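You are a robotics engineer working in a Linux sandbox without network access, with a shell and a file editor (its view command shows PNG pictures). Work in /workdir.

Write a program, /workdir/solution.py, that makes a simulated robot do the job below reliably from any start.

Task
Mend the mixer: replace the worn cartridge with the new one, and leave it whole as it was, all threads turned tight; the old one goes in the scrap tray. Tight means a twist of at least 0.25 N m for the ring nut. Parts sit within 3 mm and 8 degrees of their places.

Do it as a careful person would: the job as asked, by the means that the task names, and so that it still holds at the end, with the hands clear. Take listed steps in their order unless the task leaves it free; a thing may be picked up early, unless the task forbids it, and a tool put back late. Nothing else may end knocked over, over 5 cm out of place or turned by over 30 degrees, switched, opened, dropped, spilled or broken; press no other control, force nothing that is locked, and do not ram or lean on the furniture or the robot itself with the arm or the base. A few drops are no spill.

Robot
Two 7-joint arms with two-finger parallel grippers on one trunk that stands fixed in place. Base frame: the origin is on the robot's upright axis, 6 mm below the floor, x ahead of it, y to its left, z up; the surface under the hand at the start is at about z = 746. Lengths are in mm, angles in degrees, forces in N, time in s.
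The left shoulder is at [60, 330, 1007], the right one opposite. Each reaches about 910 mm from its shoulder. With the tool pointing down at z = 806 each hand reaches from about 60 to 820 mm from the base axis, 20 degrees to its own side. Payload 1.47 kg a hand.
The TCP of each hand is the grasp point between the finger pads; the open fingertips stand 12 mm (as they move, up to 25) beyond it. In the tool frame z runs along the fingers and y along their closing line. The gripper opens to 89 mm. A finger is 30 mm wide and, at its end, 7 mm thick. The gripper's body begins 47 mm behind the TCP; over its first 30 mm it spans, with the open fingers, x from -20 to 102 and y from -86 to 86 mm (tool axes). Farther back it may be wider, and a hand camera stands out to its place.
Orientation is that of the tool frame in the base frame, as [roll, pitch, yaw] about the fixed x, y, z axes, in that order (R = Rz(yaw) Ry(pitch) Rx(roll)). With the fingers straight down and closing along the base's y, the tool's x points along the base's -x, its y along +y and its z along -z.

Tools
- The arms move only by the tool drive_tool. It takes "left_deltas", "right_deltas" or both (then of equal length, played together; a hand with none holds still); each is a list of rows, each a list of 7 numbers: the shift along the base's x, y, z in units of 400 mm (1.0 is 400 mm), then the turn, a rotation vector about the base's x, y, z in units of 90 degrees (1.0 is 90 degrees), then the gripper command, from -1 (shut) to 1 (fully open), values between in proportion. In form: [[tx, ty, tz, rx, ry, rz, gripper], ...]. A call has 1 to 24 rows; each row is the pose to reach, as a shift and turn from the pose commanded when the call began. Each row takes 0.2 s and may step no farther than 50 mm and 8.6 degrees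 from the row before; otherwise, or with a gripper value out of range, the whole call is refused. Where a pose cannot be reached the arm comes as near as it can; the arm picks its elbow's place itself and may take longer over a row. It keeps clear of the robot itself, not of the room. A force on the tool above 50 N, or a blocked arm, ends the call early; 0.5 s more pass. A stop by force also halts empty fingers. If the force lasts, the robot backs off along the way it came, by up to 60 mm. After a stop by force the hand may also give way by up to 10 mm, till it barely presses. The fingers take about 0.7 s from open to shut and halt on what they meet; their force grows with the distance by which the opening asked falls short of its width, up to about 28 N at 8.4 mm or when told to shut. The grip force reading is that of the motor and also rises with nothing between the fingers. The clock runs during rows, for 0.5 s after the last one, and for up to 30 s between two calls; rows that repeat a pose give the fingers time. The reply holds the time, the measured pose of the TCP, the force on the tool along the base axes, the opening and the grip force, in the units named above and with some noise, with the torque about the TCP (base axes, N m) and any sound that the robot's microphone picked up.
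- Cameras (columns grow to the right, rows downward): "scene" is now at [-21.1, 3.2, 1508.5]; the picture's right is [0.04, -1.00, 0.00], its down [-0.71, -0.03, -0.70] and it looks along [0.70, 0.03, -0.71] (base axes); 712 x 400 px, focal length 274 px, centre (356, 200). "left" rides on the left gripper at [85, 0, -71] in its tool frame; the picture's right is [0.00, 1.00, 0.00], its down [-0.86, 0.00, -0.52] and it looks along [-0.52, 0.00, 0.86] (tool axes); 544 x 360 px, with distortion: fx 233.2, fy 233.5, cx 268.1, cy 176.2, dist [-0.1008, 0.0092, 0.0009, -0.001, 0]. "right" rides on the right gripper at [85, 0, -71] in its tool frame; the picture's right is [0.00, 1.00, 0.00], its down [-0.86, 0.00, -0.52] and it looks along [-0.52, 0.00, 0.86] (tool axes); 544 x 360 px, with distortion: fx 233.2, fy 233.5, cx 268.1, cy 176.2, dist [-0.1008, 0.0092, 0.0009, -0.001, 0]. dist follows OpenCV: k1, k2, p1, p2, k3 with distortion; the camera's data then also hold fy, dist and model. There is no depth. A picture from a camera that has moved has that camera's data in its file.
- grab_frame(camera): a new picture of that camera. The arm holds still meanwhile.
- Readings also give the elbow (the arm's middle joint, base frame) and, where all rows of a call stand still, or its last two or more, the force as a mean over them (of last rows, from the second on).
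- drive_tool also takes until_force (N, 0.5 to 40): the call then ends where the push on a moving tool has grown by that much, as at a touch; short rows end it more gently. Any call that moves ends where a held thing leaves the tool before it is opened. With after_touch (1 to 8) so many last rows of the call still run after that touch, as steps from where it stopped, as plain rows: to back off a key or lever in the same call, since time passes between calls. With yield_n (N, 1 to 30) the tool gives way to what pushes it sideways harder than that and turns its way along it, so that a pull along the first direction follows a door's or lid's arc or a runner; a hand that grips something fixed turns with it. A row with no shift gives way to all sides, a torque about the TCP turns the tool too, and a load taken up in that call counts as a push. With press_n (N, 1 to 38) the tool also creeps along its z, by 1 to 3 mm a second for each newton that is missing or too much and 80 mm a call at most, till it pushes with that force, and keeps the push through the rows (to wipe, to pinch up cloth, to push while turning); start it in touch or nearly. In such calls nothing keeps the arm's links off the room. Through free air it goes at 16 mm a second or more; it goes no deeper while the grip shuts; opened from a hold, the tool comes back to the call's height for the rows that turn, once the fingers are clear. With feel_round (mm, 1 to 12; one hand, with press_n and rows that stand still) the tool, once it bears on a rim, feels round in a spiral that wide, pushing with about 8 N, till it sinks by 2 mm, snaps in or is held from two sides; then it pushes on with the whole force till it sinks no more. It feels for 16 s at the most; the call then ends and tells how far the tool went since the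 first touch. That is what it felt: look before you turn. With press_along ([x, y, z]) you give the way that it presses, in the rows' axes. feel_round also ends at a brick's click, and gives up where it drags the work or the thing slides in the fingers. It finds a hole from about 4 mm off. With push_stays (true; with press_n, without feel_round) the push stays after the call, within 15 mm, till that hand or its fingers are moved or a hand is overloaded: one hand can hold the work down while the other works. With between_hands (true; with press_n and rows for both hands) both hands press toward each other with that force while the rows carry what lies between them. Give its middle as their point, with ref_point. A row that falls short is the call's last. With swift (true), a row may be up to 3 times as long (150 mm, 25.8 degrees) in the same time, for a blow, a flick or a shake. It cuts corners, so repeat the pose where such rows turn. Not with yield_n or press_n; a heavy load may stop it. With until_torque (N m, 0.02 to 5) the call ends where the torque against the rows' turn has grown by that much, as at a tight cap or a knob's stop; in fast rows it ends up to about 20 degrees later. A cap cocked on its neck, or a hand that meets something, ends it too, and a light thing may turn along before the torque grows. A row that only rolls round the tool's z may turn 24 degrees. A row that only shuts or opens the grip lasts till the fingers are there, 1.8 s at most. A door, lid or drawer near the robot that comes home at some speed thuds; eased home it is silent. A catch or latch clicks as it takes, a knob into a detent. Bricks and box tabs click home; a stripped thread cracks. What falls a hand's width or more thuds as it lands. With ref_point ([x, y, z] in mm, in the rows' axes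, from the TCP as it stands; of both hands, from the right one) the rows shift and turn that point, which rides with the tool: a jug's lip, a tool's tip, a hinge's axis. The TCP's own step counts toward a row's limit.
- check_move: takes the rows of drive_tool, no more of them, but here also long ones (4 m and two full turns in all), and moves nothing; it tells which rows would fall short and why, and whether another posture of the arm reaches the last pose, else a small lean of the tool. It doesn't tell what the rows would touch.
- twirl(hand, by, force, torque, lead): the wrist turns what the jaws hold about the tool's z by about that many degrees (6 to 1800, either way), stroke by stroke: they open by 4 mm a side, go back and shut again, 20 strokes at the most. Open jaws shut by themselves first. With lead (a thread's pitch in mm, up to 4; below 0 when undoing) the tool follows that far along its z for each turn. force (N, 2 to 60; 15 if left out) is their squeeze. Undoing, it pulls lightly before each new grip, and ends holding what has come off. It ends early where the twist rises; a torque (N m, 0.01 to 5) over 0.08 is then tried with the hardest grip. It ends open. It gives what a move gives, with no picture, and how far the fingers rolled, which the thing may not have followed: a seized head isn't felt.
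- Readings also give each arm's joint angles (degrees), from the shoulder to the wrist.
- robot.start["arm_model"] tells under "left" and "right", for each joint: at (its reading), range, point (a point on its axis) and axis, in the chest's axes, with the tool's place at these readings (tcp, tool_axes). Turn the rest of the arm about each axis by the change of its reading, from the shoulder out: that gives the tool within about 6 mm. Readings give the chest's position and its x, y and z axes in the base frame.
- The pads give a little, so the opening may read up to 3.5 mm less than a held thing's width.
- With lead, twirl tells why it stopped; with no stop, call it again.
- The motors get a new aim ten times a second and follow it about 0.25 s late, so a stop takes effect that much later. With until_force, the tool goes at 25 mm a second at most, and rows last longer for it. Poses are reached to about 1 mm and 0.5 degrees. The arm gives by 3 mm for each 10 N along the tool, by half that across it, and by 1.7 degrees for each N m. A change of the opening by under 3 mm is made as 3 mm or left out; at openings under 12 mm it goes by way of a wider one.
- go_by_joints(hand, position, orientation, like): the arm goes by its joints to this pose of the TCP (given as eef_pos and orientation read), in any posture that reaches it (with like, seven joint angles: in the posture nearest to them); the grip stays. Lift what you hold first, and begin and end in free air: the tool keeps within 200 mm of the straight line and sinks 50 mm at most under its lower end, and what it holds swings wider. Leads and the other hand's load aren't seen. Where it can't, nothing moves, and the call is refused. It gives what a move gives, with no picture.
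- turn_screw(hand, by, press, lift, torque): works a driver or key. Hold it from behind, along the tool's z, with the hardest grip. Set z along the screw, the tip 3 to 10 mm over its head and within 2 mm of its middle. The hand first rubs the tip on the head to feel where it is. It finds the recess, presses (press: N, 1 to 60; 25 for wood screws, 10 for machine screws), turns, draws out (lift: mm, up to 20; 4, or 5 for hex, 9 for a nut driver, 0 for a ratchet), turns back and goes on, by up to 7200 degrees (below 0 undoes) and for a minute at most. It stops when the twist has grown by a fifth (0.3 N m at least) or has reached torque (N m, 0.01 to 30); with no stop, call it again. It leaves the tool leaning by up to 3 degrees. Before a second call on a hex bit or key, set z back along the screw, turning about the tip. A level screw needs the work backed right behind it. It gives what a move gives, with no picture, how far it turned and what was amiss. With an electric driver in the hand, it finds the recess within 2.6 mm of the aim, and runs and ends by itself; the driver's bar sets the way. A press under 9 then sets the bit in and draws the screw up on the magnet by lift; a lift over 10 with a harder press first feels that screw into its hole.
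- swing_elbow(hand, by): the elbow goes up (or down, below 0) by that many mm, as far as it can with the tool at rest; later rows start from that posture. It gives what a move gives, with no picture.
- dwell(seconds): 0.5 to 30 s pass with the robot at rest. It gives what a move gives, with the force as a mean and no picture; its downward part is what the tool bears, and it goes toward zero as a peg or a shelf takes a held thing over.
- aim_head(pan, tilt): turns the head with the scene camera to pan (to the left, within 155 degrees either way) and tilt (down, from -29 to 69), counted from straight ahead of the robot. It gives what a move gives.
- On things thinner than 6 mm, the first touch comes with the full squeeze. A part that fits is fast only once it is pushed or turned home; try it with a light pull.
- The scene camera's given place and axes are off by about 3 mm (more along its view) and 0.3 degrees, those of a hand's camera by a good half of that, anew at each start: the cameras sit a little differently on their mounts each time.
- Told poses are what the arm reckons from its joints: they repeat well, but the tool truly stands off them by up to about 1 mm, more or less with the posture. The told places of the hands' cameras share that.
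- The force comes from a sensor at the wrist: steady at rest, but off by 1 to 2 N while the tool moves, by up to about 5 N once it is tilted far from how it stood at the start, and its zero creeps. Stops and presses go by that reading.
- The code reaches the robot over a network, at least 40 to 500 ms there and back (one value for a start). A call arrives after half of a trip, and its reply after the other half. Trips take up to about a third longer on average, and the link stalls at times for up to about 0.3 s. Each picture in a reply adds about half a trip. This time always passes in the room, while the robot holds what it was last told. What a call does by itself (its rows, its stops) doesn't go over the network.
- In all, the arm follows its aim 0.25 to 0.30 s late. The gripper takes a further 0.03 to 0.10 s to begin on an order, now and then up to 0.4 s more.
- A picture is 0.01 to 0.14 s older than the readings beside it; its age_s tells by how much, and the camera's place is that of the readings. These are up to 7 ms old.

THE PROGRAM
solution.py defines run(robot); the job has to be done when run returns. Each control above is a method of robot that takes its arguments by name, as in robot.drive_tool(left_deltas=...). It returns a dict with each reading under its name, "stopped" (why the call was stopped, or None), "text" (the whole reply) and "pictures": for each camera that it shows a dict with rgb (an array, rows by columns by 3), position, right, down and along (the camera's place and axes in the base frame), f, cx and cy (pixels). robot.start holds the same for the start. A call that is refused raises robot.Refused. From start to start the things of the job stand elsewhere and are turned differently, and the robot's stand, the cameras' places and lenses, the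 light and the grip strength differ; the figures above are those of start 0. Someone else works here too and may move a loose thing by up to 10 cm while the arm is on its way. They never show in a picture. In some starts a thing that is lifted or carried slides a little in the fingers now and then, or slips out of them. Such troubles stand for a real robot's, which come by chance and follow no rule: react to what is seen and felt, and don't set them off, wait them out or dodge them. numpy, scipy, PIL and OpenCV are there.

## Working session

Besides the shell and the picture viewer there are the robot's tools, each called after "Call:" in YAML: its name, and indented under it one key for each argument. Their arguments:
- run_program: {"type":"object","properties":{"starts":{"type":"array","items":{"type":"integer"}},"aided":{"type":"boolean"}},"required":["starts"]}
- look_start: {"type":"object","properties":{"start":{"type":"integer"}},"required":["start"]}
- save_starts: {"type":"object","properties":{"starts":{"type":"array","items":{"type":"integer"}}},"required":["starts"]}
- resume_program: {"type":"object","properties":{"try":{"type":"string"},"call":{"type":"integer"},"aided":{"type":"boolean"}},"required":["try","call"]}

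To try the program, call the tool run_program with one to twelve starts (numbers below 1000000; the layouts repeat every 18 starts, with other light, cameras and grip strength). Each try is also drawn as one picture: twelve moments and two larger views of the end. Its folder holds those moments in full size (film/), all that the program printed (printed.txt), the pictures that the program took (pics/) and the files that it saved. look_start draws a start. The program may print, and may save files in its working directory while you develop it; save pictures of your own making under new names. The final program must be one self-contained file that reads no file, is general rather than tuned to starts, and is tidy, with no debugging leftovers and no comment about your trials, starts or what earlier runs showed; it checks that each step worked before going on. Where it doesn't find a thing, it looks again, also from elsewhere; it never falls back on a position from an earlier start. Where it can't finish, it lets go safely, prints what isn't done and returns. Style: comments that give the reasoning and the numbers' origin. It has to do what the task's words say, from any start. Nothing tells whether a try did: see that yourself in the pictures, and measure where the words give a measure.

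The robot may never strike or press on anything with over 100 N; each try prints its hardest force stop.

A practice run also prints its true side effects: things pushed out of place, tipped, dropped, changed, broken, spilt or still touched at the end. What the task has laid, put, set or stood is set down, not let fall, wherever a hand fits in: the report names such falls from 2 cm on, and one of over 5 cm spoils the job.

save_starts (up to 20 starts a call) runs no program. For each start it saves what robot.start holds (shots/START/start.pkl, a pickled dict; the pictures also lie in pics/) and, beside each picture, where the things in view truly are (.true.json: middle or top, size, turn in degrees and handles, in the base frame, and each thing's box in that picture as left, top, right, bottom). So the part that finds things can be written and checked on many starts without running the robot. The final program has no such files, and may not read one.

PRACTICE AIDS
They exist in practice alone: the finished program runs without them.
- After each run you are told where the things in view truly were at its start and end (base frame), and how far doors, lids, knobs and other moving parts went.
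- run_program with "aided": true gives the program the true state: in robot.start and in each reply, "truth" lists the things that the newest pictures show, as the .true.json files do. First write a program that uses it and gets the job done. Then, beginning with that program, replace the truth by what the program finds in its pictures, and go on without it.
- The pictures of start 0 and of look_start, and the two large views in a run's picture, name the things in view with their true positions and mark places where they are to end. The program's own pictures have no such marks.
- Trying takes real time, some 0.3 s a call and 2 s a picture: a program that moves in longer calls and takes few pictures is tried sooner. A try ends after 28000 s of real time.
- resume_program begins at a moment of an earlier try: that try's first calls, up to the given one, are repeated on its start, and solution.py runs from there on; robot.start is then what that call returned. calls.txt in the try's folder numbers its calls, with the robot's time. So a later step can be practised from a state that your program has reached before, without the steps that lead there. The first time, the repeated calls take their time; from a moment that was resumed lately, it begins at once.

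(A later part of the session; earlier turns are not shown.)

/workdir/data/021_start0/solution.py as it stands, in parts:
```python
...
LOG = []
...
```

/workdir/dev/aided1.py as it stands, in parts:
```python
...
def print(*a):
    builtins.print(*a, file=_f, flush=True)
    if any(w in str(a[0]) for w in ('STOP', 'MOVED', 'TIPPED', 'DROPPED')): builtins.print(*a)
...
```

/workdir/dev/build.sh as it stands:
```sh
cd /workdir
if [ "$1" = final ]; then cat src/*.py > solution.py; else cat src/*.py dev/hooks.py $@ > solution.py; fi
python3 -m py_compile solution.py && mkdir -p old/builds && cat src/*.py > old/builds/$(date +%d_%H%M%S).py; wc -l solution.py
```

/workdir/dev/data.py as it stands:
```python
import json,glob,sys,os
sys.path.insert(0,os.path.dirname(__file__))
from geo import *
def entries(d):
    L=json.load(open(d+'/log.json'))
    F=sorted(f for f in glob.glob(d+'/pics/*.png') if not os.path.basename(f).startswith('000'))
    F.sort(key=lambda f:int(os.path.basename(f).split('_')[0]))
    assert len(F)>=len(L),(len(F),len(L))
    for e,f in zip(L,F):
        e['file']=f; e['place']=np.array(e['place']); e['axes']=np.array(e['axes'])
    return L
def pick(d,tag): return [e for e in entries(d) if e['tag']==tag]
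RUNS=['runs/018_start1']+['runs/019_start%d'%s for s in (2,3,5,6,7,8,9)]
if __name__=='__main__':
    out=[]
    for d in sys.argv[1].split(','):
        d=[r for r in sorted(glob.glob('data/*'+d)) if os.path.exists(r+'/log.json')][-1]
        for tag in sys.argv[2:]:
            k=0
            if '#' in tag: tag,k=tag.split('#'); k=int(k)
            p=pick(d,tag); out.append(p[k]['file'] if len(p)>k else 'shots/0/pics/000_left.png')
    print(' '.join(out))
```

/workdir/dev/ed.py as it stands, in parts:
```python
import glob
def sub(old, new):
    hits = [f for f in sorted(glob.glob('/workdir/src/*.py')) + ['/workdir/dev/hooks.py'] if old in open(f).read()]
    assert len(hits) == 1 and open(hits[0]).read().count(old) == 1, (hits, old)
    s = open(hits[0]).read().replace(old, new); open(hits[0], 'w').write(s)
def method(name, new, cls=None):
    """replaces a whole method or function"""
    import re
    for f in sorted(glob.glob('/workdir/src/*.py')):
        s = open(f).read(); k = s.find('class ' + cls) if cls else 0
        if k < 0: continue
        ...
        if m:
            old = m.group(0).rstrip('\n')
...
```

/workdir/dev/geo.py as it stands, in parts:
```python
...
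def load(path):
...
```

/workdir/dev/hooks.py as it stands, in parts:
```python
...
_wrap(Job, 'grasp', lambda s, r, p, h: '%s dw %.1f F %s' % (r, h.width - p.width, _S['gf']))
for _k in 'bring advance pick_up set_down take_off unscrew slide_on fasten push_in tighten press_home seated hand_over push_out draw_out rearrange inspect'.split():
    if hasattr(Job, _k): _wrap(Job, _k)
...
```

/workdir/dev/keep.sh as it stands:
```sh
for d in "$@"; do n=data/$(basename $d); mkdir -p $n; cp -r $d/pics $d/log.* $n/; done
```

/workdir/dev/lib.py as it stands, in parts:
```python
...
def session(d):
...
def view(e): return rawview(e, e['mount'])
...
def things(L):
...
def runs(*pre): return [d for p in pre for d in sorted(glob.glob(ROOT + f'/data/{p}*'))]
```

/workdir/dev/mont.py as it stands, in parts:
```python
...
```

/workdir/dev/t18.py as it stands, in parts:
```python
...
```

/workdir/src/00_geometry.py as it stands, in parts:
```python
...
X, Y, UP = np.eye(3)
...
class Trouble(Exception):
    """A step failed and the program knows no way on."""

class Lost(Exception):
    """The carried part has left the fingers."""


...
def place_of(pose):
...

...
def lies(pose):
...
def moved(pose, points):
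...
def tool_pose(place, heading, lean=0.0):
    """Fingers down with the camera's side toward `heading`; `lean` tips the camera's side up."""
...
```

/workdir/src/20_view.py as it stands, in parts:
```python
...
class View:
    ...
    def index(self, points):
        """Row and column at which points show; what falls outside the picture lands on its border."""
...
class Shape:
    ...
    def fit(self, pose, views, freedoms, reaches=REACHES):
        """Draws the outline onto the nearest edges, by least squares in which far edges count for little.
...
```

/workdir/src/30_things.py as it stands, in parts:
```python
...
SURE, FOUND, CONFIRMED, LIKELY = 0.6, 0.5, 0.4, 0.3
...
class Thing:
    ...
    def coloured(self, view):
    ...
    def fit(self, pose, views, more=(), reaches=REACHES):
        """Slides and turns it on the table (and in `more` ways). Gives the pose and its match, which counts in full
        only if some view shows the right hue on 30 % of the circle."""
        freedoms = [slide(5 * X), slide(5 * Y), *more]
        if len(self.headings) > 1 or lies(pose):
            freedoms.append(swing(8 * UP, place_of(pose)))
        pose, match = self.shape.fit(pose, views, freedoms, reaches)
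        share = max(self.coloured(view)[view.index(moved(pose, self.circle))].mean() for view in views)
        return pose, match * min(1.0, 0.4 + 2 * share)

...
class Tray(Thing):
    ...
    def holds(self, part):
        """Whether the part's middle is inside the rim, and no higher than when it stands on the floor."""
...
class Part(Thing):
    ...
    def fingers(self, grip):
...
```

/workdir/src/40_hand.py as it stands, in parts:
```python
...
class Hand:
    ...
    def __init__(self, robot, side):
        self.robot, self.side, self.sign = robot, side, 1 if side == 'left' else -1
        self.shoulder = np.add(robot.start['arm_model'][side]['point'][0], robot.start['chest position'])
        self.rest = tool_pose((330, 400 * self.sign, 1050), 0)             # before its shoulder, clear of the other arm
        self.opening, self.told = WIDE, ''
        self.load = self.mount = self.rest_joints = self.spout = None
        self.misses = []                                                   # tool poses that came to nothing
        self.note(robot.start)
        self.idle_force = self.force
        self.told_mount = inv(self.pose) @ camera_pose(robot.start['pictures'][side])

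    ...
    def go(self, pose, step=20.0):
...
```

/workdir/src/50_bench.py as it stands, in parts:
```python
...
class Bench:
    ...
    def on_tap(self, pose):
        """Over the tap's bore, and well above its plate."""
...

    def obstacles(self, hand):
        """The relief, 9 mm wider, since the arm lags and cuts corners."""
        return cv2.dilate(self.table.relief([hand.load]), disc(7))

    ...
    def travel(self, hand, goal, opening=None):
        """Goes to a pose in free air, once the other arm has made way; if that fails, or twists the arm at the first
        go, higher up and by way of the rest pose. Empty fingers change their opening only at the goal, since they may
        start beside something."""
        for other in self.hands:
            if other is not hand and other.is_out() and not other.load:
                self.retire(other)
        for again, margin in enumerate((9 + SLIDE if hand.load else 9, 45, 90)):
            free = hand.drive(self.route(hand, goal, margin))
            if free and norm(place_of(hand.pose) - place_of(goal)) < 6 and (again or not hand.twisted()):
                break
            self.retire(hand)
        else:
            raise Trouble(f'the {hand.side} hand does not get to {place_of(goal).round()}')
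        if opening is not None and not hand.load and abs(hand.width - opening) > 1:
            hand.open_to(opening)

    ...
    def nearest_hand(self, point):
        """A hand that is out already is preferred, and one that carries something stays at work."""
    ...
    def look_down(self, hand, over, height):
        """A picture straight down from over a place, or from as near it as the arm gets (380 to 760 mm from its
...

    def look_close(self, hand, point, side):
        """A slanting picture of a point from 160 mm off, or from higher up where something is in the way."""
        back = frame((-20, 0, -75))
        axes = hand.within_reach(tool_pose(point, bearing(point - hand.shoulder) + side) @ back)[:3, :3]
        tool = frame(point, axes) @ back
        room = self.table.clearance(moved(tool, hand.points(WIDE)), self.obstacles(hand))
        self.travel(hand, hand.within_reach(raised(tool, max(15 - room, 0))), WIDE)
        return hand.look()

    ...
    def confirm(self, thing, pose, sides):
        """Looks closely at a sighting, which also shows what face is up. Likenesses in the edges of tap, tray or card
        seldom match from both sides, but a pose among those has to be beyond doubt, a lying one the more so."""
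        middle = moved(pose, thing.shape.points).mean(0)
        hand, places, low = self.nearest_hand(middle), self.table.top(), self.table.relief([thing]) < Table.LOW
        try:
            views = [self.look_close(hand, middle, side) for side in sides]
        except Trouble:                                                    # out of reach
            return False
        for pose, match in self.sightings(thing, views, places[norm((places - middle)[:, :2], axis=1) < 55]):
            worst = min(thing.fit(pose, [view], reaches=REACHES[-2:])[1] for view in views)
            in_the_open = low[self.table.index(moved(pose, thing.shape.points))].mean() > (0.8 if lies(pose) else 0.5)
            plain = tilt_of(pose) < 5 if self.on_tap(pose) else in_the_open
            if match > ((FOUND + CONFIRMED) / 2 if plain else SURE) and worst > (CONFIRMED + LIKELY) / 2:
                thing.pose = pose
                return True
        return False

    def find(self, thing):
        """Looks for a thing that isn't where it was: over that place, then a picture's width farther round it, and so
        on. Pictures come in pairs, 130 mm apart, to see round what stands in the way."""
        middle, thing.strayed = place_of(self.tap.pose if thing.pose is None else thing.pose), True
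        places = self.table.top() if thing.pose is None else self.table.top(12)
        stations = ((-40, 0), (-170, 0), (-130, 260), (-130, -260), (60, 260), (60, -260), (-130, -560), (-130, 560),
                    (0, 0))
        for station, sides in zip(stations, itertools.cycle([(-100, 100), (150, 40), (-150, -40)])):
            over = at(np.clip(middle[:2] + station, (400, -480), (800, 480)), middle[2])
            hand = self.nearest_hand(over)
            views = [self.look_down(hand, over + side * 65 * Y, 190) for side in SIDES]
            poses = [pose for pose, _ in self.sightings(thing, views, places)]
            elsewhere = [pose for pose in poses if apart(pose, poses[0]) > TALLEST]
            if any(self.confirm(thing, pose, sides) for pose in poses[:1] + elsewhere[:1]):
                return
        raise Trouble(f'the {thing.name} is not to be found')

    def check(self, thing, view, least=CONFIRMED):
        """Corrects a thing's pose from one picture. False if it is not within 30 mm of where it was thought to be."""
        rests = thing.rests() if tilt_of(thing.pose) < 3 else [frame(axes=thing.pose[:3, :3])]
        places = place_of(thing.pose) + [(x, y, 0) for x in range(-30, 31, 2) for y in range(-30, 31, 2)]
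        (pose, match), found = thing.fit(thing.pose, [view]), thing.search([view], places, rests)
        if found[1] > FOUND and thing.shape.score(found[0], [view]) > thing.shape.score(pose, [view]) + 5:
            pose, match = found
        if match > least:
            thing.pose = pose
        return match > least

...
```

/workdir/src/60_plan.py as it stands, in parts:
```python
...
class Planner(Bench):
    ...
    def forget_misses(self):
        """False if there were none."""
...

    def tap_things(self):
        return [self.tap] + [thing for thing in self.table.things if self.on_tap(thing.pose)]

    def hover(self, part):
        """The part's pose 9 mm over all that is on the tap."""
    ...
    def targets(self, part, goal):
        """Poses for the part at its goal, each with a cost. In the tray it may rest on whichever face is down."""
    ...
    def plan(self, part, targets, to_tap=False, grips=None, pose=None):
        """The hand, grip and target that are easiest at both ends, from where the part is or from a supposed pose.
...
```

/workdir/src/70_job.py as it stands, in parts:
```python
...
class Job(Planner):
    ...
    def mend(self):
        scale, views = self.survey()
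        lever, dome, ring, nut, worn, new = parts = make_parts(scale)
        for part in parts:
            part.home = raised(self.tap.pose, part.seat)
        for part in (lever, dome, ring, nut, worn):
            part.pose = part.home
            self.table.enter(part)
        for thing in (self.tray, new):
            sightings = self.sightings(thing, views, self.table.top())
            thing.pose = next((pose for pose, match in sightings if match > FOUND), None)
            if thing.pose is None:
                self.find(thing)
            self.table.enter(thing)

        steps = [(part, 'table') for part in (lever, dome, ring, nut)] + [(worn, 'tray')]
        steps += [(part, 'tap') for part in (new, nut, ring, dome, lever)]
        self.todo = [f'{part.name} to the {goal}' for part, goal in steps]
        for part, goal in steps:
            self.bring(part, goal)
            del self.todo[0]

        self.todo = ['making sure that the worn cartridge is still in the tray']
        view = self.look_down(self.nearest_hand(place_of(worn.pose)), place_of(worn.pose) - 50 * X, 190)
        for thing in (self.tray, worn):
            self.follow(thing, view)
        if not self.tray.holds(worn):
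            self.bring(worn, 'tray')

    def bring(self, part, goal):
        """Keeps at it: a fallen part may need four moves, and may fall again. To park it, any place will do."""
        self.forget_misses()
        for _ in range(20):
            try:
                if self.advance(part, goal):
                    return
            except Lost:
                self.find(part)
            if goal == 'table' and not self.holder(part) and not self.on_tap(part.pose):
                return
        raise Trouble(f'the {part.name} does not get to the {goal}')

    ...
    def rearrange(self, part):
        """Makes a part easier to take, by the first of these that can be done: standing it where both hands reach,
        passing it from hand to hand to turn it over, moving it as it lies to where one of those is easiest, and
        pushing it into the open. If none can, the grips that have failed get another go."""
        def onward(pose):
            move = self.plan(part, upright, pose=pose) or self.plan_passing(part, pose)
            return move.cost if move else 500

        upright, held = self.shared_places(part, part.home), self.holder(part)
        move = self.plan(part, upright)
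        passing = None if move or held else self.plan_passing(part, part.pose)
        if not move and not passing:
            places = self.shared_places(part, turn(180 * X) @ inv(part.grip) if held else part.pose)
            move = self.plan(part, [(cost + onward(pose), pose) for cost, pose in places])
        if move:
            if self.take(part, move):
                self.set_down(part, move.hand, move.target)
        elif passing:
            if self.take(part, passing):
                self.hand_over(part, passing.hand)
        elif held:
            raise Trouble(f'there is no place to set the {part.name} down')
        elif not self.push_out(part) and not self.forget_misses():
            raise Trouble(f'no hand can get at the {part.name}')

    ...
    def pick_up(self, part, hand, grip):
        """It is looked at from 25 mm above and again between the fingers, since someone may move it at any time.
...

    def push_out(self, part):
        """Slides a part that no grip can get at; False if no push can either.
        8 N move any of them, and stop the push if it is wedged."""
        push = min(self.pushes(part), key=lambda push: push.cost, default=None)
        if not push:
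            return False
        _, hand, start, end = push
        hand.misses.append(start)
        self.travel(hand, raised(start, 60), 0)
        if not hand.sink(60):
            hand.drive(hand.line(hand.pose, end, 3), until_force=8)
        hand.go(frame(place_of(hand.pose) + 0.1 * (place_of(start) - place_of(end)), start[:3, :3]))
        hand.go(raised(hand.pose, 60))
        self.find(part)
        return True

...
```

```bash
cd /workdir; N=1 python3 dev/brief.py 068 >/dev/null; grep -c "DROPPED " runs/068*/log.txt | sed 's/.*start//; s/.log.txt//' | tr '\n' ' '; for s in 349 357; do echo == $s; awk '/DROPPED /{n=NR} {l[NR]=$0} END{for(i=n;i<=NR;i++)print l[i]}' runs/068_start$s/log.txt | grep -v -E "plan .* None|sightings|RAISED" | cut -c1-200 | tr -s ' ' | head -22; done; tail -22 runs/068_start349/log.joints | head -18
```

```text
347:4 348:4 349:3 350:1 351:3 352:2 353:2 354:2 355:3 356:1 357:4 358:5 == 349
 510 c177 p29 DROPPED set_down new cartridge [533.3 245.1 834.7] h63.6 t0.0 from tap 136
 543 c189 p33 confirm new cartridge True 
 543 c189 p33 find new cartridge None m0.69 [505.9 265.3 752. ] h74.2 t90.1 ERR [-1.5 -0.9 3.3] yaw -88.8 truetilt 90 (10s cpu)
 543 c189 p33 plan new cartridge right cost 175 side 170 lean 62 -> [520. -78. 735.3] h-87.2 t0.0 
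 561 c193 p33 said: right hand out of reach, approached as far as the arm can: row 2 (row 2: the arm would meet the other arm; short by 30.0 mm and 0.0 degrees)
 575 c197 p33 said: right hand out of reach, approached as far as the arm can: row 3 (row 3: the arm would meet the other arm; short by 32.0 mm and 0.0 degrees)
 591 c201 p33 said: right hand out of reach, approached as far as the arm can: row 5 (row 5: the arm would meet the other arm; short by 32.0 mm and 0.0 degrees)
 603 c207 p33 END cpu 148
== 357
 523 c202 p29 DROPPED slide_on new cartridge [651.1 259.7 866.4] h-108.1 t0.3 from tap 40
 558 c214 p33 confirm new cartridge True 
 558 c214 p33 find new cartridge None m0.69 [661.5 123.8 761. ] h-171.7 t90.0 ERR [-0.8 0.6 2.3] yaw -89.7 truetilt 90 (14s cpu)
 558 c214 p33 plan new cartridge left cost 153 side 150 lean 62 -> [460. 48. 742.2] h125.7 t0.0 
 558 c214 p33 plan new cartridge left cost 182 side 170 lean 62 -> [460. 48. 742.2] h-84.3 t0.0 
 558 c214 p33 plan new cartridge left cost 20 side 3 lean 90 -> [427. 54. 759.] h-111.7 t90.0 
 558 c214 p33 plan new cartridge left cost 151 side 150 lean 62 -> [460. 48. 742.2] h125.7 t0.0 
 558 c214 p33 plan new cartridge left cost 153 side 150 lean 62 -> [460. 48. 742.2] h125.7 t0.0 
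 558 c214 p33 plan new cartridge left cost 153 side 150 lean 62 -> [460. 48. 742.2] h125.7 t0.0 
 558 c214 p33 plan new cartridge left cost 158 side 160 lean 62 -> [460. 48. 742.2] h-84.3 t0.0 
 558 c214 p33 plan new cartridge right cost 164 side 150 lean 62 -> [460. 48. 742.2] h155.7 t0.0 
 558 c214 p33 plan new cartridge right cost 167 side 170 lean 62 -> [460. 48. 742.2] h155.7 t0.0 
 558 c214 p33 plan new cartridge left cost 24 side -159 lean -90 -> [469. 54. 759.] h98.3 t90.0 
 558 c214 p33 plan new cartridge left cost 31 side -167 lean -90 -> [472. 54. 759.] h128.3 t90.0 
 558 c214 p33 plan new cartridge left cost 154 side 150 lean 62 -> [460. 48. 742.2] h125.7 t0.0 
 558 c214 p33 plan new cartridge left cost 96 side 160 lean 90 -> [427. 54. 759.] h-111.7 t90.0 
 581 c218 p34 check new cartridge True m0.88 [662.2 123.9 761. ] h-172.1 t90.0 ERR [-0.3 0.7 2.3] yaw -90.1 truetilt 90 
 585 c220 p34 sink True 
 615 c231 p39 confirm new cartridge True 
 615 c231 p39 find new cartridge None m0.61 [661.7 124.3 759. ] h-171.7 t90.0 ERR [0.3 1.1 0.3] yaw -89.7 truetilt 90 (12s cpu)
 615 c231 p39 pick_up new cartridge False (12s cpu)
 615 c231 p39 rearrange new cartridge None (24s cpu)
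183 left 457.0 312.0 926.0 31 | 44.0 -37.0 -48.0 158.0 -59.0 26.0 42.0 | -0.0 13.0 -0.0 424.0
185 left 487.0 294.0 933.0 0 | 94.0 -41.0 -77.0 126.0 -42.0 71.0 -70.0 | -0.0 56.0 -103.0 258.0
187 left 482.0 262.0 935.0 0 | 68.0 -11.0 -57.0 129.0 -11.0 58.0 74.0 | -0.0 57.0 65.0 258.0
188 left 481.0 254.0 934.0 0 | 65.0 -10.0 -52.0 129.0 -9.0 57.0 110.0 | 0.0 57.0 103.0 257.0
190 left 330.0 400.0 1050.0 0 | 58.0 -64.0 -41.0 134.0 -36.0 101.0 29.0 | -0.0 83.0 -15.0 294.0
191 left 330.0 400.0 1050.0 0 | -10.0 -40.0 -3.0 137.0 -2.0 82.0 -12.0 | 0.0 82.0 -14.0 295.0
192 right 472.0 274.0 945.0 29 | 50.0 53.0 29.0 52.0 -52.0 76.0 -82.0 | -29.0 69.0 -89.0 24.0
193 right 472.0 274.0 937.0 29 | 50.0 53.0 29.0 53.0 -52.0 75.0 -81.0 | -29.0 67.0 -88.0 27.0
194 right 329.0 -400.0 1050.0 0 | -12.0 -40.0 -2.0 138.0 -1.0 82.0 -13.0 | 0.0 82.0 -15.0 295.0
195 right 329.0 -400.0 1050.0 0 | -12.0 -40.0 -2.0 138.0 -1.0 82.0 -13.0 | 0.0 82.0 -14.0 296.0
196 right 472.0 274.0 982.0 29 | 52.0 54.0 30.0 44.0 -53.0 82.0 -85.0 | -28.0 75.0 -91.0 15.0
197 right 472.0 274.0 936.0 29 | 49.0 53.0 30.0 54.0 -53.0 75.0 -81.0 | -29.0 67.0 -88.0 28.0
198 right 330.0 -400.0 1051.0 0 | -14.0 -40.0 -0.0 137.0 0.0 82.0 -14.0 | 0.0 82.0 -15.0 295.0
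199 right 330.0 -400.0 1051.0 0 | -14.0 -40.0 -0.0 137.0 0.0 82.0 -14.0 | 0.0 82.0 -15.0 295.0
200 right 474.0 274.0 1028.0 30 | 51.0 51.0 33.0 43.0 -54.0 83.0 -85.0 | -28.0 76.0 -92.0 13.0
201 right 472.0 274.0 926.0 30 | 48.0 52.0 31.0 57.0 -56.0 72.0 -77.0 | -31.0 64.0 -85.0 34.0
202 right 331.0 -400.0 1050.0 0 | -16.0 -40.0 1.0 137.0 1.0 82.0 -15.0 | 0.0 82.0 -14.0 295.0
203 right 331.0 -400.0 1050.0 0 | -16.0 -40.0 2.0 138.0 1.0 82.0 -15.0 | -0.0 82.0 -14.0 295.0
```

```bash
cd /workdir; s=354; awk '/DROPPED /{n=NR} {l[NR]=$0} END{for(i=n;i<=NR;i++)print l[i]}' runs/068_start$s/log.txt | grep -v -E "plan |sightings|RAISED|advance|rearrange|confirm" | cut -c1-150 | tr -s ' ' | head -48
```

```text
 622 c247 p34 DROPPED slide_on ring nut [657.1 184.7 905.1] h179.9 t0.1 from tap 113
 649 c258 p38 find ring nut None m0.69 [626.5 187.8 753.1] h179.9 t180.0 (5s cpu)
 666 c262 p39 check ring nut True m0.48 [627. 189.3 753.1] h179.9 t180.0 
 670 c264 p39 sink False 
 670 c265 p40 check ring nut True m0.46 [627.7 189.8 753.1] h179.9 t180.0 
 674 c268 p40 grasp ring nut True dw -0.6 F 27.9 
 678 c271 p40 strain +1 True n3 gone 5.8 peak 0.1 side 0.4 gap 20.6 
 678 c271 p40 draw_out ring nut None 
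 678 c271 p40 pick_up ring nut True 
 687 c274 p41 regard ring nut m0.60 d[-0.3 -0. -0. ] rot[-0. 0. -0.] ERR [ 0.4 -0.7 -1. ] yaw 103.2 truetilt 90 
 703 c280 p42 hand_over sees [-1.4 1.7 1.6] m0.69
 708 c282 p42 grasp ring nut True dw 0.0 F 27.7 
 720 c287 p42 hand_over ring nut None 
 729 c290 p43 regard ring nut m0.74 d[-0.1 -0. -0. ] rot[-0. 0. 0.] ERR [0.1 1.3 0.3] yaw -9.9 truetilt 0 
 734 c292 p43 sink True gap 1.2 
 736 c295 p44 check ring nut True m0.81 [ 462.3 -119.5 741.8] h179.8 t0.0 ERR [-0.7 0.5 -0.6] yaw -9.2 truetilt 0 
 736 c295 p44 set_down ring nut True 
 747 c298 p45 check ring nut True m0.87 [ 463.3 -120.1 741.8] h179.8 t0.0 ERR [ 0.3 -0.1 -0.6] yaw -9.2 truetilt 0 
 751 c300 p45 sink False 
 751 c301 p46 check ring nut True m0.77 [ 462.9 -119.6 741.8] h179.8 t0.0 ERR [-0.1 0.4 -0.6] yaw -9.2 truetilt 0 
 754 c303 p46 grasp ring nut True dw 0.3 F 27.8 
 758 c306 p46 strain +1 True n3 gone 5.4 peak 0.9 side 0.4 gap 6.0 
 758 c306 p46 draw_out ring nut None 
 758 c306 p46 pick_up ring nut True 
 766 c309 p47 regard ring nut m0.76 d[-0.6 -0. 0. ] rot[-0. -0. 0.] ERR [-0.3 0.1 0. ] yaw -9.1 truetilt 1 
 772 c311 p47 sink True gap 5.0 
 772 c311 p47 slide_on ring nut True 
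 844 c318 p47 said: fingers rolled: 1060.0 | strokes: 7
 866 c319 p47 said: fingers rolled: 31.0 | strokes: 2 | stopped: the twist at the wrist rose to the torque asked for
 866 c319 p47 tighten ring nut True 
 868 c321 p48 rise 0.00 score 60 next 13
 868 c321 p48 seated ring nut True 
 868 c321 p48 fasten ring nut True 
 868 c321 p48 bring ring nut None (12s cpu)
 874 c324 p49 check stop ring True m0.88 [500.8 199.4 741.8] h179.7 t0.0 ERR [-0.2 0.4 -1.1] yaw -4.3 truetilt 0 
 878 c325 p49 sink False 
 878 c326 p50 read_face DROPPED-FACE True m0.67 [501.7 199.1 743.2] h0.0 t0.0 ERR [0.7 0.1 0.3] yaw 176.0 truetilt 0 
 878 c326 p50 inspect stop ring None 
 884 c329 p51 check stop ring True m0.93 [502. 199.5 743.2] h0.0 t0.0 ERR [1. 0.5 0.3] yaw 176.0 truetilt 0 
 888 c331 p51 sink False 
 888 c332 p52 check stop ring True m0.85 [502.2 199.6 743.2] h0.0 t0.0 ERR [1.2 0.6 0.3] yaw 176.0 truetilt 0 
 896 c338 p52 grasp stop ring True dw 1.0 F 28.3 
 899 c341 p52 strain +1 True n3 gone 5.9 peak 0.1 side 0.3 gap 6.7 
 899 c341 p52 draw_out stop ring None 
 899 c341 p52 pick_up stop ring True 
 909 c344 p53 regard stop ring m0.74 d[-0.4 0. 0. ] rot[ 0. 0. -0.] ERR [-0.4 0.1 -0.3] yaw 176.1 truetilt 0 
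 917 c348 p53 sink True gap 0.6 
 917 c348 p53 slide_on stop ring True 
```

```bash
cd /workdir; s=354; grep " lever\|said\|sink" runs/068_start$s/log.txt | awk '$1>940' | grep -v -E "plan .*None|RAISED|advance|rearrange|confirm" | cut -c1-150 | tr -s ' ' | awk '/plan/{p=$0;next} {if(p)print p; p=""; print}' | head -32; echo; tail -12 runs/068_start357/log.txt | grep -v RAISED | cut -c1-120 | tr -s ' '
```

```text
 960 c372 p57 sink True gap 1.9 
 967 c377 p57 sink True 
 976 c383 p57 said: heard: snap
 980 c387 p58 plan lever left cost 1 side 160 lean 0 -> [678.4 73.7 861.8] h179.8 t0.0 
 985 c390 p59 check lever False m0.67 [670.7 227.3 741.8] h180.0 t0.0 ERR [-45.8 -25.6 -1.5] yaw 5.0 truetilt 0 
 995 c395 p61 sightings lever 0.78:718,250,741:t0 0.46:680,-185,762:t89 (37s cpu)
1039 c400 p63 sightings lever 0.72:717,250,741:t0 0.40:717,250,766:t180 (6s cpu)
1039 c400 p63 find lever None m0.72 [717.7 250.2 741.8] h174.6 t0.0 ERR [ 1.4 -0. -1.5] yaw -0.4 truetilt 0 (43s cpu)
1039 c400 p63 pick_up lever False (44s cpu)
1039 c400 p63 plan lever left cost 2 side 170 lean 0 -> [678.4 73.7 861.8] h179.8 t0.0 
1052 c403 p64 check lever True m0.76 [717.3 250.4 741.8] h174.5 t0.0 ERR [ 0.9 0.2 -1.5] yaw -0.5 truetilt 0 
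1058 c405 p64 sink False 
1058 c406 p65 check lever True m0.86 [716.7 250.1 741.8] h174.2 t0.0 ERR [ 0.3 0.1 -1.5] yaw -0.8 truetilt 0 
1067 c412 p65 grasp lever True dw -0.7 F 27.8 
1071 c415 p65 draw_out lever None 
1071 c415 p65 pick_up lever True 
1074 c416 p65 said: stopped in row 7 (left hand): the held thing left the tool; the commanded pose is now the measured one
1082 c421 p67 sightings lever 0.61:649,149,760:t89 0.48:637,-181,741:t0 0.45:668,-169,766:t180 (42s cpu)
1127 c426 p69 sightings lever 0.56:648,149,762:t89 (6s cpu)
1127 c426 p69 find lever None m0.56 [648.5 149.6 762.9] h-171.0 t90.0 ERR [ 0.3 0.5 -1.2] yaw 89.0 truetilt 90 (48s cpu)
1127 c426 p69 plan lever left cost 88 side 90 lean 90 -> [544. -36. 762.9] h-171.0 t90.0 
1140 c429 p70 check lever True m0.40 [648.7 150.4 762.9] h-170.3 t90.0 ERR [ 0.4 0.9 -1.2] yaw 89.7 truetilt 90 
1146 c431 p70 sink False 
1146 c432 p71 check lever False m0.40 [648.7 150.4 762.9] h-170.3 t90.0 ERR [ 0.4 0.9 -1.2] yaw 89.7 truetilt 90 
1158 c438 p73 sightings lever 0.52:649,150,761:t89 0.41:631,-182,741:t0 (36s cpu)
1203 c443 p75 sightings lever 0.59:648,149,762:t89 (8s cpu)
1233 c451 p77 sightings lever 
1252 c457 p79 sightings lever 0.53:649,152,763:t85 0.43:681,78,766:t180 0.41:627,80,741:t0 (21s cpu)
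1287 c462 p81 sightings lever 0.54:648,150,762:t89 (7s cpu)
1305 c466 p83 sightings lever (8s cpu)
1322 c470 p85 sightings lever 0.50:649,150,762:t89 0.45:647,158,766:t180 (22s cpu)
1360 c475 p87 sightings lever 0.44:648,149,762:t89 (6s cpu)

 676 c247 p43 plan new cartridge right cost 166 side -60 lean 62 -> [460. 48. 742.2] h155.7 t0.0 
 676 c247 p43 plan new cartridge None 
 676 c247 p43 plan new cartridge left cost 23 side -64 lean -90 -> [469. 45. 759.] h-96.1 t90.0 
 676 c247 p43 plan new cartridge None 
 676 c247 p43 plan new cartridge left cost 28 side -64 lean -90 -> [472. 54. 759.] h-66.1 t90.0 
 676 c247 p43 plan new cartridge left cost 152 side -60 lean 62 -> [460. 48. 742.2] h155.7 t0.0 
 676 c247 p43 plan new cartridge None 
 676 c247 p43 push_out new cartridge False (10s cpu)
 712 c252 p43 END cpu 235
```

```bash
cd /workdir; grep " lever" runs/068_start354/log.txt | awk '$1>1130' | grep -E "check|confirm|push_out|find" | cut -c1-90 | tr -s ' ' | awk '{printf "%s %s %s %s %s; ", $3,$4,$6,$7,($4=="find")?$8$9:""}' | cut -c1-2500; echo; grep -E "check|sink|push_out|grasp|find" runs/068_start357/log.txt | awk '$1>600' | cut -c1-130 | tr -s ' '; cd dev; grep -n "def view" -A8 lib.py; Z=1.3 python3 t18.py lever 068_start354:68,70,71,74,75
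```

```text
p70 check True m0.40 ; p71 check False m0.40 ; p75 confirm False (8s ; p77 confirm False (4s ; p81 confirm False (7s ; p83 confirm False (8s ; p87 confirm False (6s ; p91 confirm True (6s ; p91 find None m0.66 [649.1150.; p92 check True m0.46 ; p93 check False m0.46 ; p97 confirm True (6s ; p97 find None m0.58 [649.149.9; p98 check True m0.38 ; p99 check False m0.38 ; p103 confirm True (7s ; p103 find None m0.62 [648.9149.7; p104 check True m0.43 ; p105 check False m0.43 ; p109 confirm True (6s ; p109 find None m0.68 [649.2150.1; p110 check True m0.42 ; p111 check False m0.42 ; p115 confirm True (5s ; p115 find None m0.58 [648.8149.8; p116 check True m0.54 ; p117 check False m0.54 ; p121 confirm True (6s ; p121 find None m0.59 [648.7149.9; p122 check True m0.38 ; p123 check False m0.38 ; p127 confirm True (6s ; p127 find None m0.59 [648.9149.9; p131 confirm False  ; p133 confirm True (5s ; p133 find None m0.59 [619.5162.6; p133 push_out True (44s ; p134 check True m0.31 ; p135 check False m0.31 ; p139 confirm True (6s ; p139 find None m0.61 [619.2162.5; p140 check True m0.44 ; p141 check False m0.44 ; p145 confirm True (5s ; p145 find None m0.59 [619.5162.5; p146 check True m0.33 ; p147 check False m0.33 ; p151 confirm True (5s ; p151 find None m0.60 [619.3162.5; p152 check True m0.42 ; p153 check False m0.42 ; p157 confirm False (6s ; p159 confirm False  ; p163 confirm False (7s ; p165 confirm True (5s ; p165 find None m0.58 [620.2162.7; p166 check False m0.58 ; p170 confirm True (6s ; p170 find None m0.60 [619.3162.4; p171 check True m0.48 ; p172 check False m0.48 ; p176 confirm False (6s ; p180 confirm False (8s ; p182 confirm True (6s ; p182 find None m0.58 [620.2162.7; p186 confirm True (6s ; p186 find None m0.49 [605.5197.3; p186 push_out True (47s ; p187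 check True m0.49 ; p188 check False m0.49 ; p192 confirm True (5s ; p192 find None m0.60 [604.5198.5; p193 check True m0.50 ; p198 confirm True (5s ; p198 find None m0.60 [604.7198.8; p199 check True m0.32 ; p200 check False m0.32 ; p204 confirm True (6s ; p204 find None m0.55 [605.1198.2; 

 615 c231 p39 find new cartridge None m0.61 [661.7 124.3 759. ] h-171.7 t90.0 ERR [0.3 1.1 0.3] yaw -89.7 truetilt 90 (12s cp
 639 c234 p39 sink False 
 676 c247 p43 find new cartridge None m0.72 [657.3 147.2 757.9] h-6.1 t90.0 ERR [0.7 0.8 0.2] yaw 90.9 truetilt 91 (12s cpu)
 676 c247 p43 push_out new cartridge True (22s cpu)
 676 c247 p43 push_out new cartridge False (10s cpu)
 676 c247 p43 push_out new cartridge False (10s cpu)
43:def view(e): return rawview(e, e['mount'])
44-def tune(mk, p, obs, names, span=1.5, step=0.1, only=None):
45-    """obs: (view, pose) ; coordinate scan on the model's numbers"""
46-    for k in only or names:
47-        ds = np.arange(-span, span + 1e-6, step); sc = []
48-        for d in ds:
49-            q = dict(p); q[k] += d; S = mk(q); t = 0; n = 0
50-            for v, P in obs:
51-                pts, nn = S.outline(P, v)
```

View /workdir/pics/m.png

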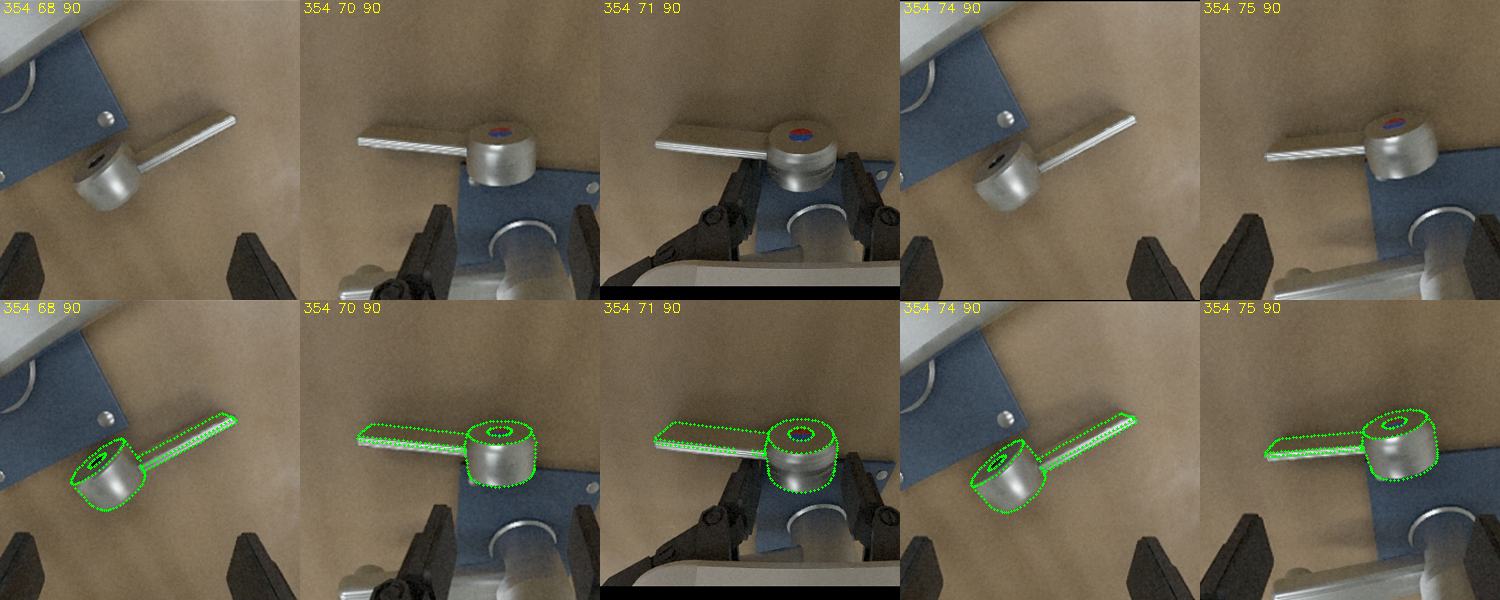

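```bash
cd /workdir/dev; python3 - <<'E'
from cover import *
L=session(runs('068_start354')[0]); T=things(L)['lever']; out=[]
for k in (68,69,70,71,74,75,80,81,86,87,92,93,98,99,105,111,117,123,134,135,141,146,147,153,166,172,188,199,200):
    e=L[k]; v=view(e); P=np.array(e['poses']['lever'] if k>69 else L[70]['poses']['lever'])
    Q,m=T.fit(P,[v]); share=T.coloured(v)[v.index(moved(Q,T.circle))].mean()
    sh2=T.coloured(v)[v.index(moved(Q,T.circle-10*UP))].mean()
    out.append('%d %s raw %.2f hue %.2f/%.2f'%(k,e['tag'].split('/')[-1][:4],m/min(1,.4+2*share),share,sh2))
print(' | '.join(out))
E
```

```text
68 conf raw 0.63 hue 1.00/1.00 | 69 conf raw 0.51 hue 0.31/1.00 | 70 pick raw 0.67 hue 0.09/0.84 | 71 pick raw 0.64 hue 0.00/0.59 | 74 conf raw 0.60 hue 1.00/1.00 | 75 conf raw 0.64 hue 0.06/0.88 | 80 conf raw 0.70 hue 0.16/1.00 | 81 conf raw 0.37 hue 1.00/1.00 | 86 conf raw 0.50 hue 0.84/1.00 | 87 conf raw 0.43 hue 1.00/1.00 | 92 pick raw 0.79 hue 0.09/0.84 | 93 pick raw 0.70 hue 0.00/0.56 | 98 pick raw 0.64 hue 0.09/0.84 | 99 pick raw 0.69 hue 0.00/0.56 | 105 pick raw 0.69 hue 0.00/0.56 | 111 pick raw 0.72 hue 0.00/0.53 | 117 pick raw 0.77 hue 0.00/0.59 | 123 pick raw 0.74 hue 0.00/0.62 | 134 pick raw 0.67 hue 0.03/0.84 | 135 pick raw 0.68 hue 0.00/0.50 | 141 pick raw 0.59 hue 0.00/0.47 | 146 pick raw 0.62 hue 0.06/0.81 | 147 pick raw 0.66 hue 0.00/0.53 | 153 pick raw 0.50 hue 0.00/0.50 | 166 pick raw 0.60 hue 0.03/0.78 | 172 pick raw 0.56 hue 0.00/0.50 | 188 pick raw 0.39 hue 0.56/0.53 | 199 pick raw 0.42 hue 0.16/0.78 | 200 pick raw 0.51 hue 0.00/0.59
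```

```bash
cd /workdir; python3 - <<'E'
import sys; sys.path.insert(0,'dev')
from ed import *
sub('''        only if some view shows the right hue on 30 % of the circle."""''','''        only if some view shows the right hue on 30 % of the circle. That is taken halfway down a lying part, whose top
        may mirror the table."""''')
sub('''        share = max(self.coloured(view)[view.index(moved(pose, self.circle))].mean() for view in views)''',
'''        circle = moved(pose, self.circle * [1, 1, 0.5 if lies(pose) else 1])
        share = max(self.coloured(view)[view.index(circle)].mean() for view in views)''')
sub('''class Lost(Exception):''','''class Unreachable(Trouble):
    """An arm doesn't get to a pose; another one may do."""


class Lost(Exception):''')
sub('''            raise Trouble(f'the {hand.side} hand does not get to {place_of(goal).round()}')''','''            hand.misses += 3 * [goal]
            raise Unreachable(f'the {hand.side} hand does not get to {place_of(goal).round()}')''')
sub('''        except Trouble:                                                    # out of reach
''','''        except Unreachable:
''')
sub('''            except Lost:
                self.find(part)
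''','''            except Lost:
                self.find(part)
            except Unreachable:
                continue
''')
sub("tool_pose((330, 400 * self.sign, 1050), 0)             # before its shoulder, clear of the other arm","tool_pose((320, 500 * self.sign, 1050), 0)             # out on its side, clear of the other arm")
E
python3 dev/mont.py pics/m.png 3 0.9 $(ls runs/068_start357/pics/*.png | grep -v "000_" | sed -n '34,36p;41p;43,44p')
```

```text
(no output)
```

View /workdir/pics/m.png

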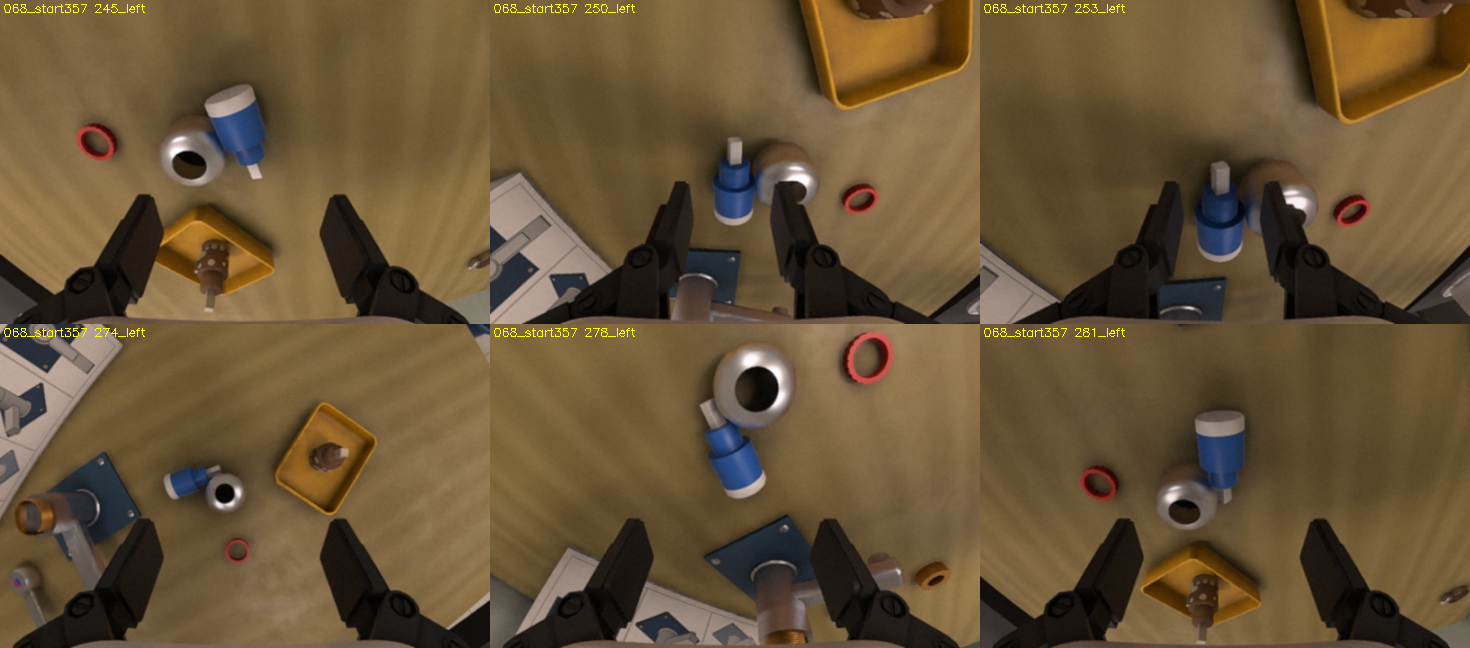

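```bash
cd /workdir; python3 - <<'E'
import sys; sys.path.insert(0,'dev')
from ed import *
sub('''    def find(self, thing):
        """Looks for a thing''','''    def seek(self, thing):
        """Looks for a thing''')
sub('''    def check(self, thing, view, least=CONFIRMED):''','''    def neighbours(self, thing):
        """The loose things within 40 mm of it, the room that an open finger needs."""
        points = moved(thing.pose, thing.shape.points)
        return [other for other in self.table.things if other not in (thing, *self.tap_things())
                and cdist(points, moved(other.pose, other.shape.points)).min() < 40]

    def find(self, thing):
        """Seeks a thing, and sees whether it has shoved any of its new neighbours."""
        self.seek(thing)
        for other in self.neighbours(thing):
            if not self.check(other, self.look_at(other)):
                self.seek(other)

    def check(self, thing, view, least=CONFIRMED):''')
sub('''    def look_close(self, hand, point, side):''','''    def look_at(self, thing):
        """A picture from above, with the thing 50 mm beyond its middle and so clear of the fingers."""
        return self.look_down(self.nearest_hand(place_of(thing.pose)), place_of(thing.pose) - 50 * X, 190)

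    def look_close(self, hand, point, side):''')
sub("view = self.look_down(self.nearest_hand(place_of(worn.pose)), place_of(worn.pose) - 50 * X, 190)","view = self.look_at(worn)")
t='''    def tap_things(self):
        return [self.tap] + [thing for thing in self.table.things if self.on_tap(thing.pose)]

'''
sub(t,'')
sub('''    def obstacles(self, hand):''',t+'''    def obstacles(self, hand):''')
sub('''        passing it from hand to hand to turn it over, moving it as it lies to where one of those is easiest, and
        pushing it into the open. If none can, the grips that have failed get another go."""''','''        passing it from hand to hand to turn it over, moving it as it lies to where one of those is easiest, taking a
        neighbour away, and pushing it into the open. If none can, the grips that have failed get another go."""''')
sub('''        elif not self.push_out(part) and not self.forget_misses():''','''        elif not (self.make_room(part) or self.push_out(part) or self.forget_misses()):''')
sub('''    def push_out(self, part):''','''    def make_room(self, part):
        """Parks a neighbour elsewhere; False if none can be taken."""
        for other in self.neighbours(part):
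            if other is not self.tray and not self.tray.holds(other) and self.plan(other, self.targets(other, 'table')):
                self.bring(other, 'table')
                return True
        return False

    def push_out(self, part):''')
sub("push_out draw_out rearrange","push_out make_room rearrange")
E
awk 'length>120' src/*.py; cd dev; python3 mkresume.py 068_start357 30 'new cartridge' 7; cd ..; sh dev/build.sh dev/resume.py; grep -n "find" dev/reg.py dev/brief.py | cut -c1-120
```

```text
1859 solution.py
dev/reg.py:1:"""reg.py MODE OUT : offline regression (MODE check|find|survey)"""
dev/reg.py:31:        if mode=='find' and kind in('find','confirm') and L[k]['tag']==e['tag']:
dev/brief.py:16:           (' False' in l and not re.search(r'sink False $|advance|pick_up|strain', l)) or (' find ' in 
dev/brief.py:20:            if 'check' in l and 'False' in l: l = l.split(' m0')[0] + ' ' + ''.join(re.findall(r'ERR \[[
```

Call:
resume_program:
  try: "068_start357"
  call: 203
  aided: true

```text
start 357: the program ran to its end; ended at 699 s after 87 calls; force stops 0; side effects: none; picture: runs/069_start357/film.png
truly, at the start (base frame, mm): new cartridge middle [540.0, 200.0, 777.0], turned -164.0 degrees; dome cover middle [686.0, 278.0, 840.0], turned -84.0 degrees; tap lever middle [657.0, 275.0, 873.0], turned -84.0 degrees; scrap top [602.0, -56.0, 745.0], turned -59.0 degrees; scrap tray middle [602.0, -56.0, 755.0], turned -59.0 degrees
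truly, at the end (base frame, mm): new cartridge middle [685.0, 278.0, 838.0], turned -85.0 degrees; hot stop ring middle [539.0, 104.0, 745.0], turned -82.0 degrees; ring nut middle [496.0, 416.0, 749.0], turned -90.0 degrees; dome cover middle [625.0, 83.0, 759.0], turned -81.0 degrees; tap lever middle [602.0, 423.0, 756.0], turned -84.0 degrees; worn cartridge middle [603.0, -53.0, 781.0], turned -119.0 degrees; scrap top [602.0, -56.0, 745.0], turned -59.0 degrees; leaflet middle [878.0, 353.0, 870.0], turned -65.0 degrees; scrap tray middle [602.0, -56.0, 755.0], turned -59.0 degrees
```

```bash
cd /workdir; cat > dev/story.sh <<'E'
# story.sh LOG [from time] [lines]
awk -v t=${2:-0} '$1>=t' $1 | grep -v -E "plan .*None|RAISED Lost|advance|rearrange|sightings|confirm.*True|sink False|strain|check .*True|pick_up.*True" | cut -c1-165 | tr -s ' ' | sed 's/([0-9]*s cpu)//' | awk '/ plan /{p=$0;next} {if(p)print p; p=""; print}' | head -${3:-30}
E
sh dev/story.sh runs/069_start357/log.txt
```

```text
 566 c 13 p 4 find new cartridge None m0.63 [662.2 124. 760.7] h-172.5 t90.0 ERR [-1.5 0.6 0.4] yaw -90.5 truetilt 90 
 566 c 13 p 4 plan new cartridge left cost 152 side -110 lean 118 -> [662.2 124. 760.7] h-172.5 t90.0 
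 588 c 21 p 6 grasp new cartridge True dw 10.6 F 27.6 
 599 c 28 p 7 regard new cartridge m0.69 d[ 0.9 0.4 -0. ] rot[0. 0. 0.] ERR [-1.4 0.1 -0.2] yaw -89.1 truetilt 90 
 611 c 33 p 8 hand_over sees [ 0.3 -1.8 0.2] m0.67
 617 c 35 p 8 grasp new cartridge True dw -0.6 F 28.1 
 626 c 40 p 8 hand_over new cartridge None 
 626 c 40 p 8 plan new cartridge right cost 21 side 159 lean -0 -> [460. 45. 742.2] h-174.3 t0.0 
 635 c 43 p 9 regard new cartridge m0.82 d[-0.7 -0.2 3.4] rot[ 0.1 3.3 -1.4] ERR [-3. 1.6 -2.1] yaw -87.7 truetilt 1 
 640 c 45 p 9 sink True gap -2.5 
 642 c 48 p10 set_down new cartridge True 
 642 c 48 p10 plan new cartridge left cost 18 side 10 lean 0 -> [686.5 278.9 802.5] h-174.3 t0.0 
 665 c 61 p12 grasp new cartridge True dw -0.6 F 27.5 
 675 c 67 p13 regard new cartridge m0.72 d[ 0.1 -0. -0. ] rot[0. 0. 0.2] ERR [0.1 1.1 0.5] yaw -0.3 truetilt 0 
 680 c 69 p13 sink True gap 29.2 
 697 c 84 p13 push_in new cartridge True 
 697 c 84 p13 slide_on new cartridge True 
 699 c 87 p14 rise 0.25 score 70 next 47
 699 c 87 p14 seated new cartridge True 
 699 c 87 p14 fasten new cartridge True 
 699 c 87 p14 END cpu 27
```

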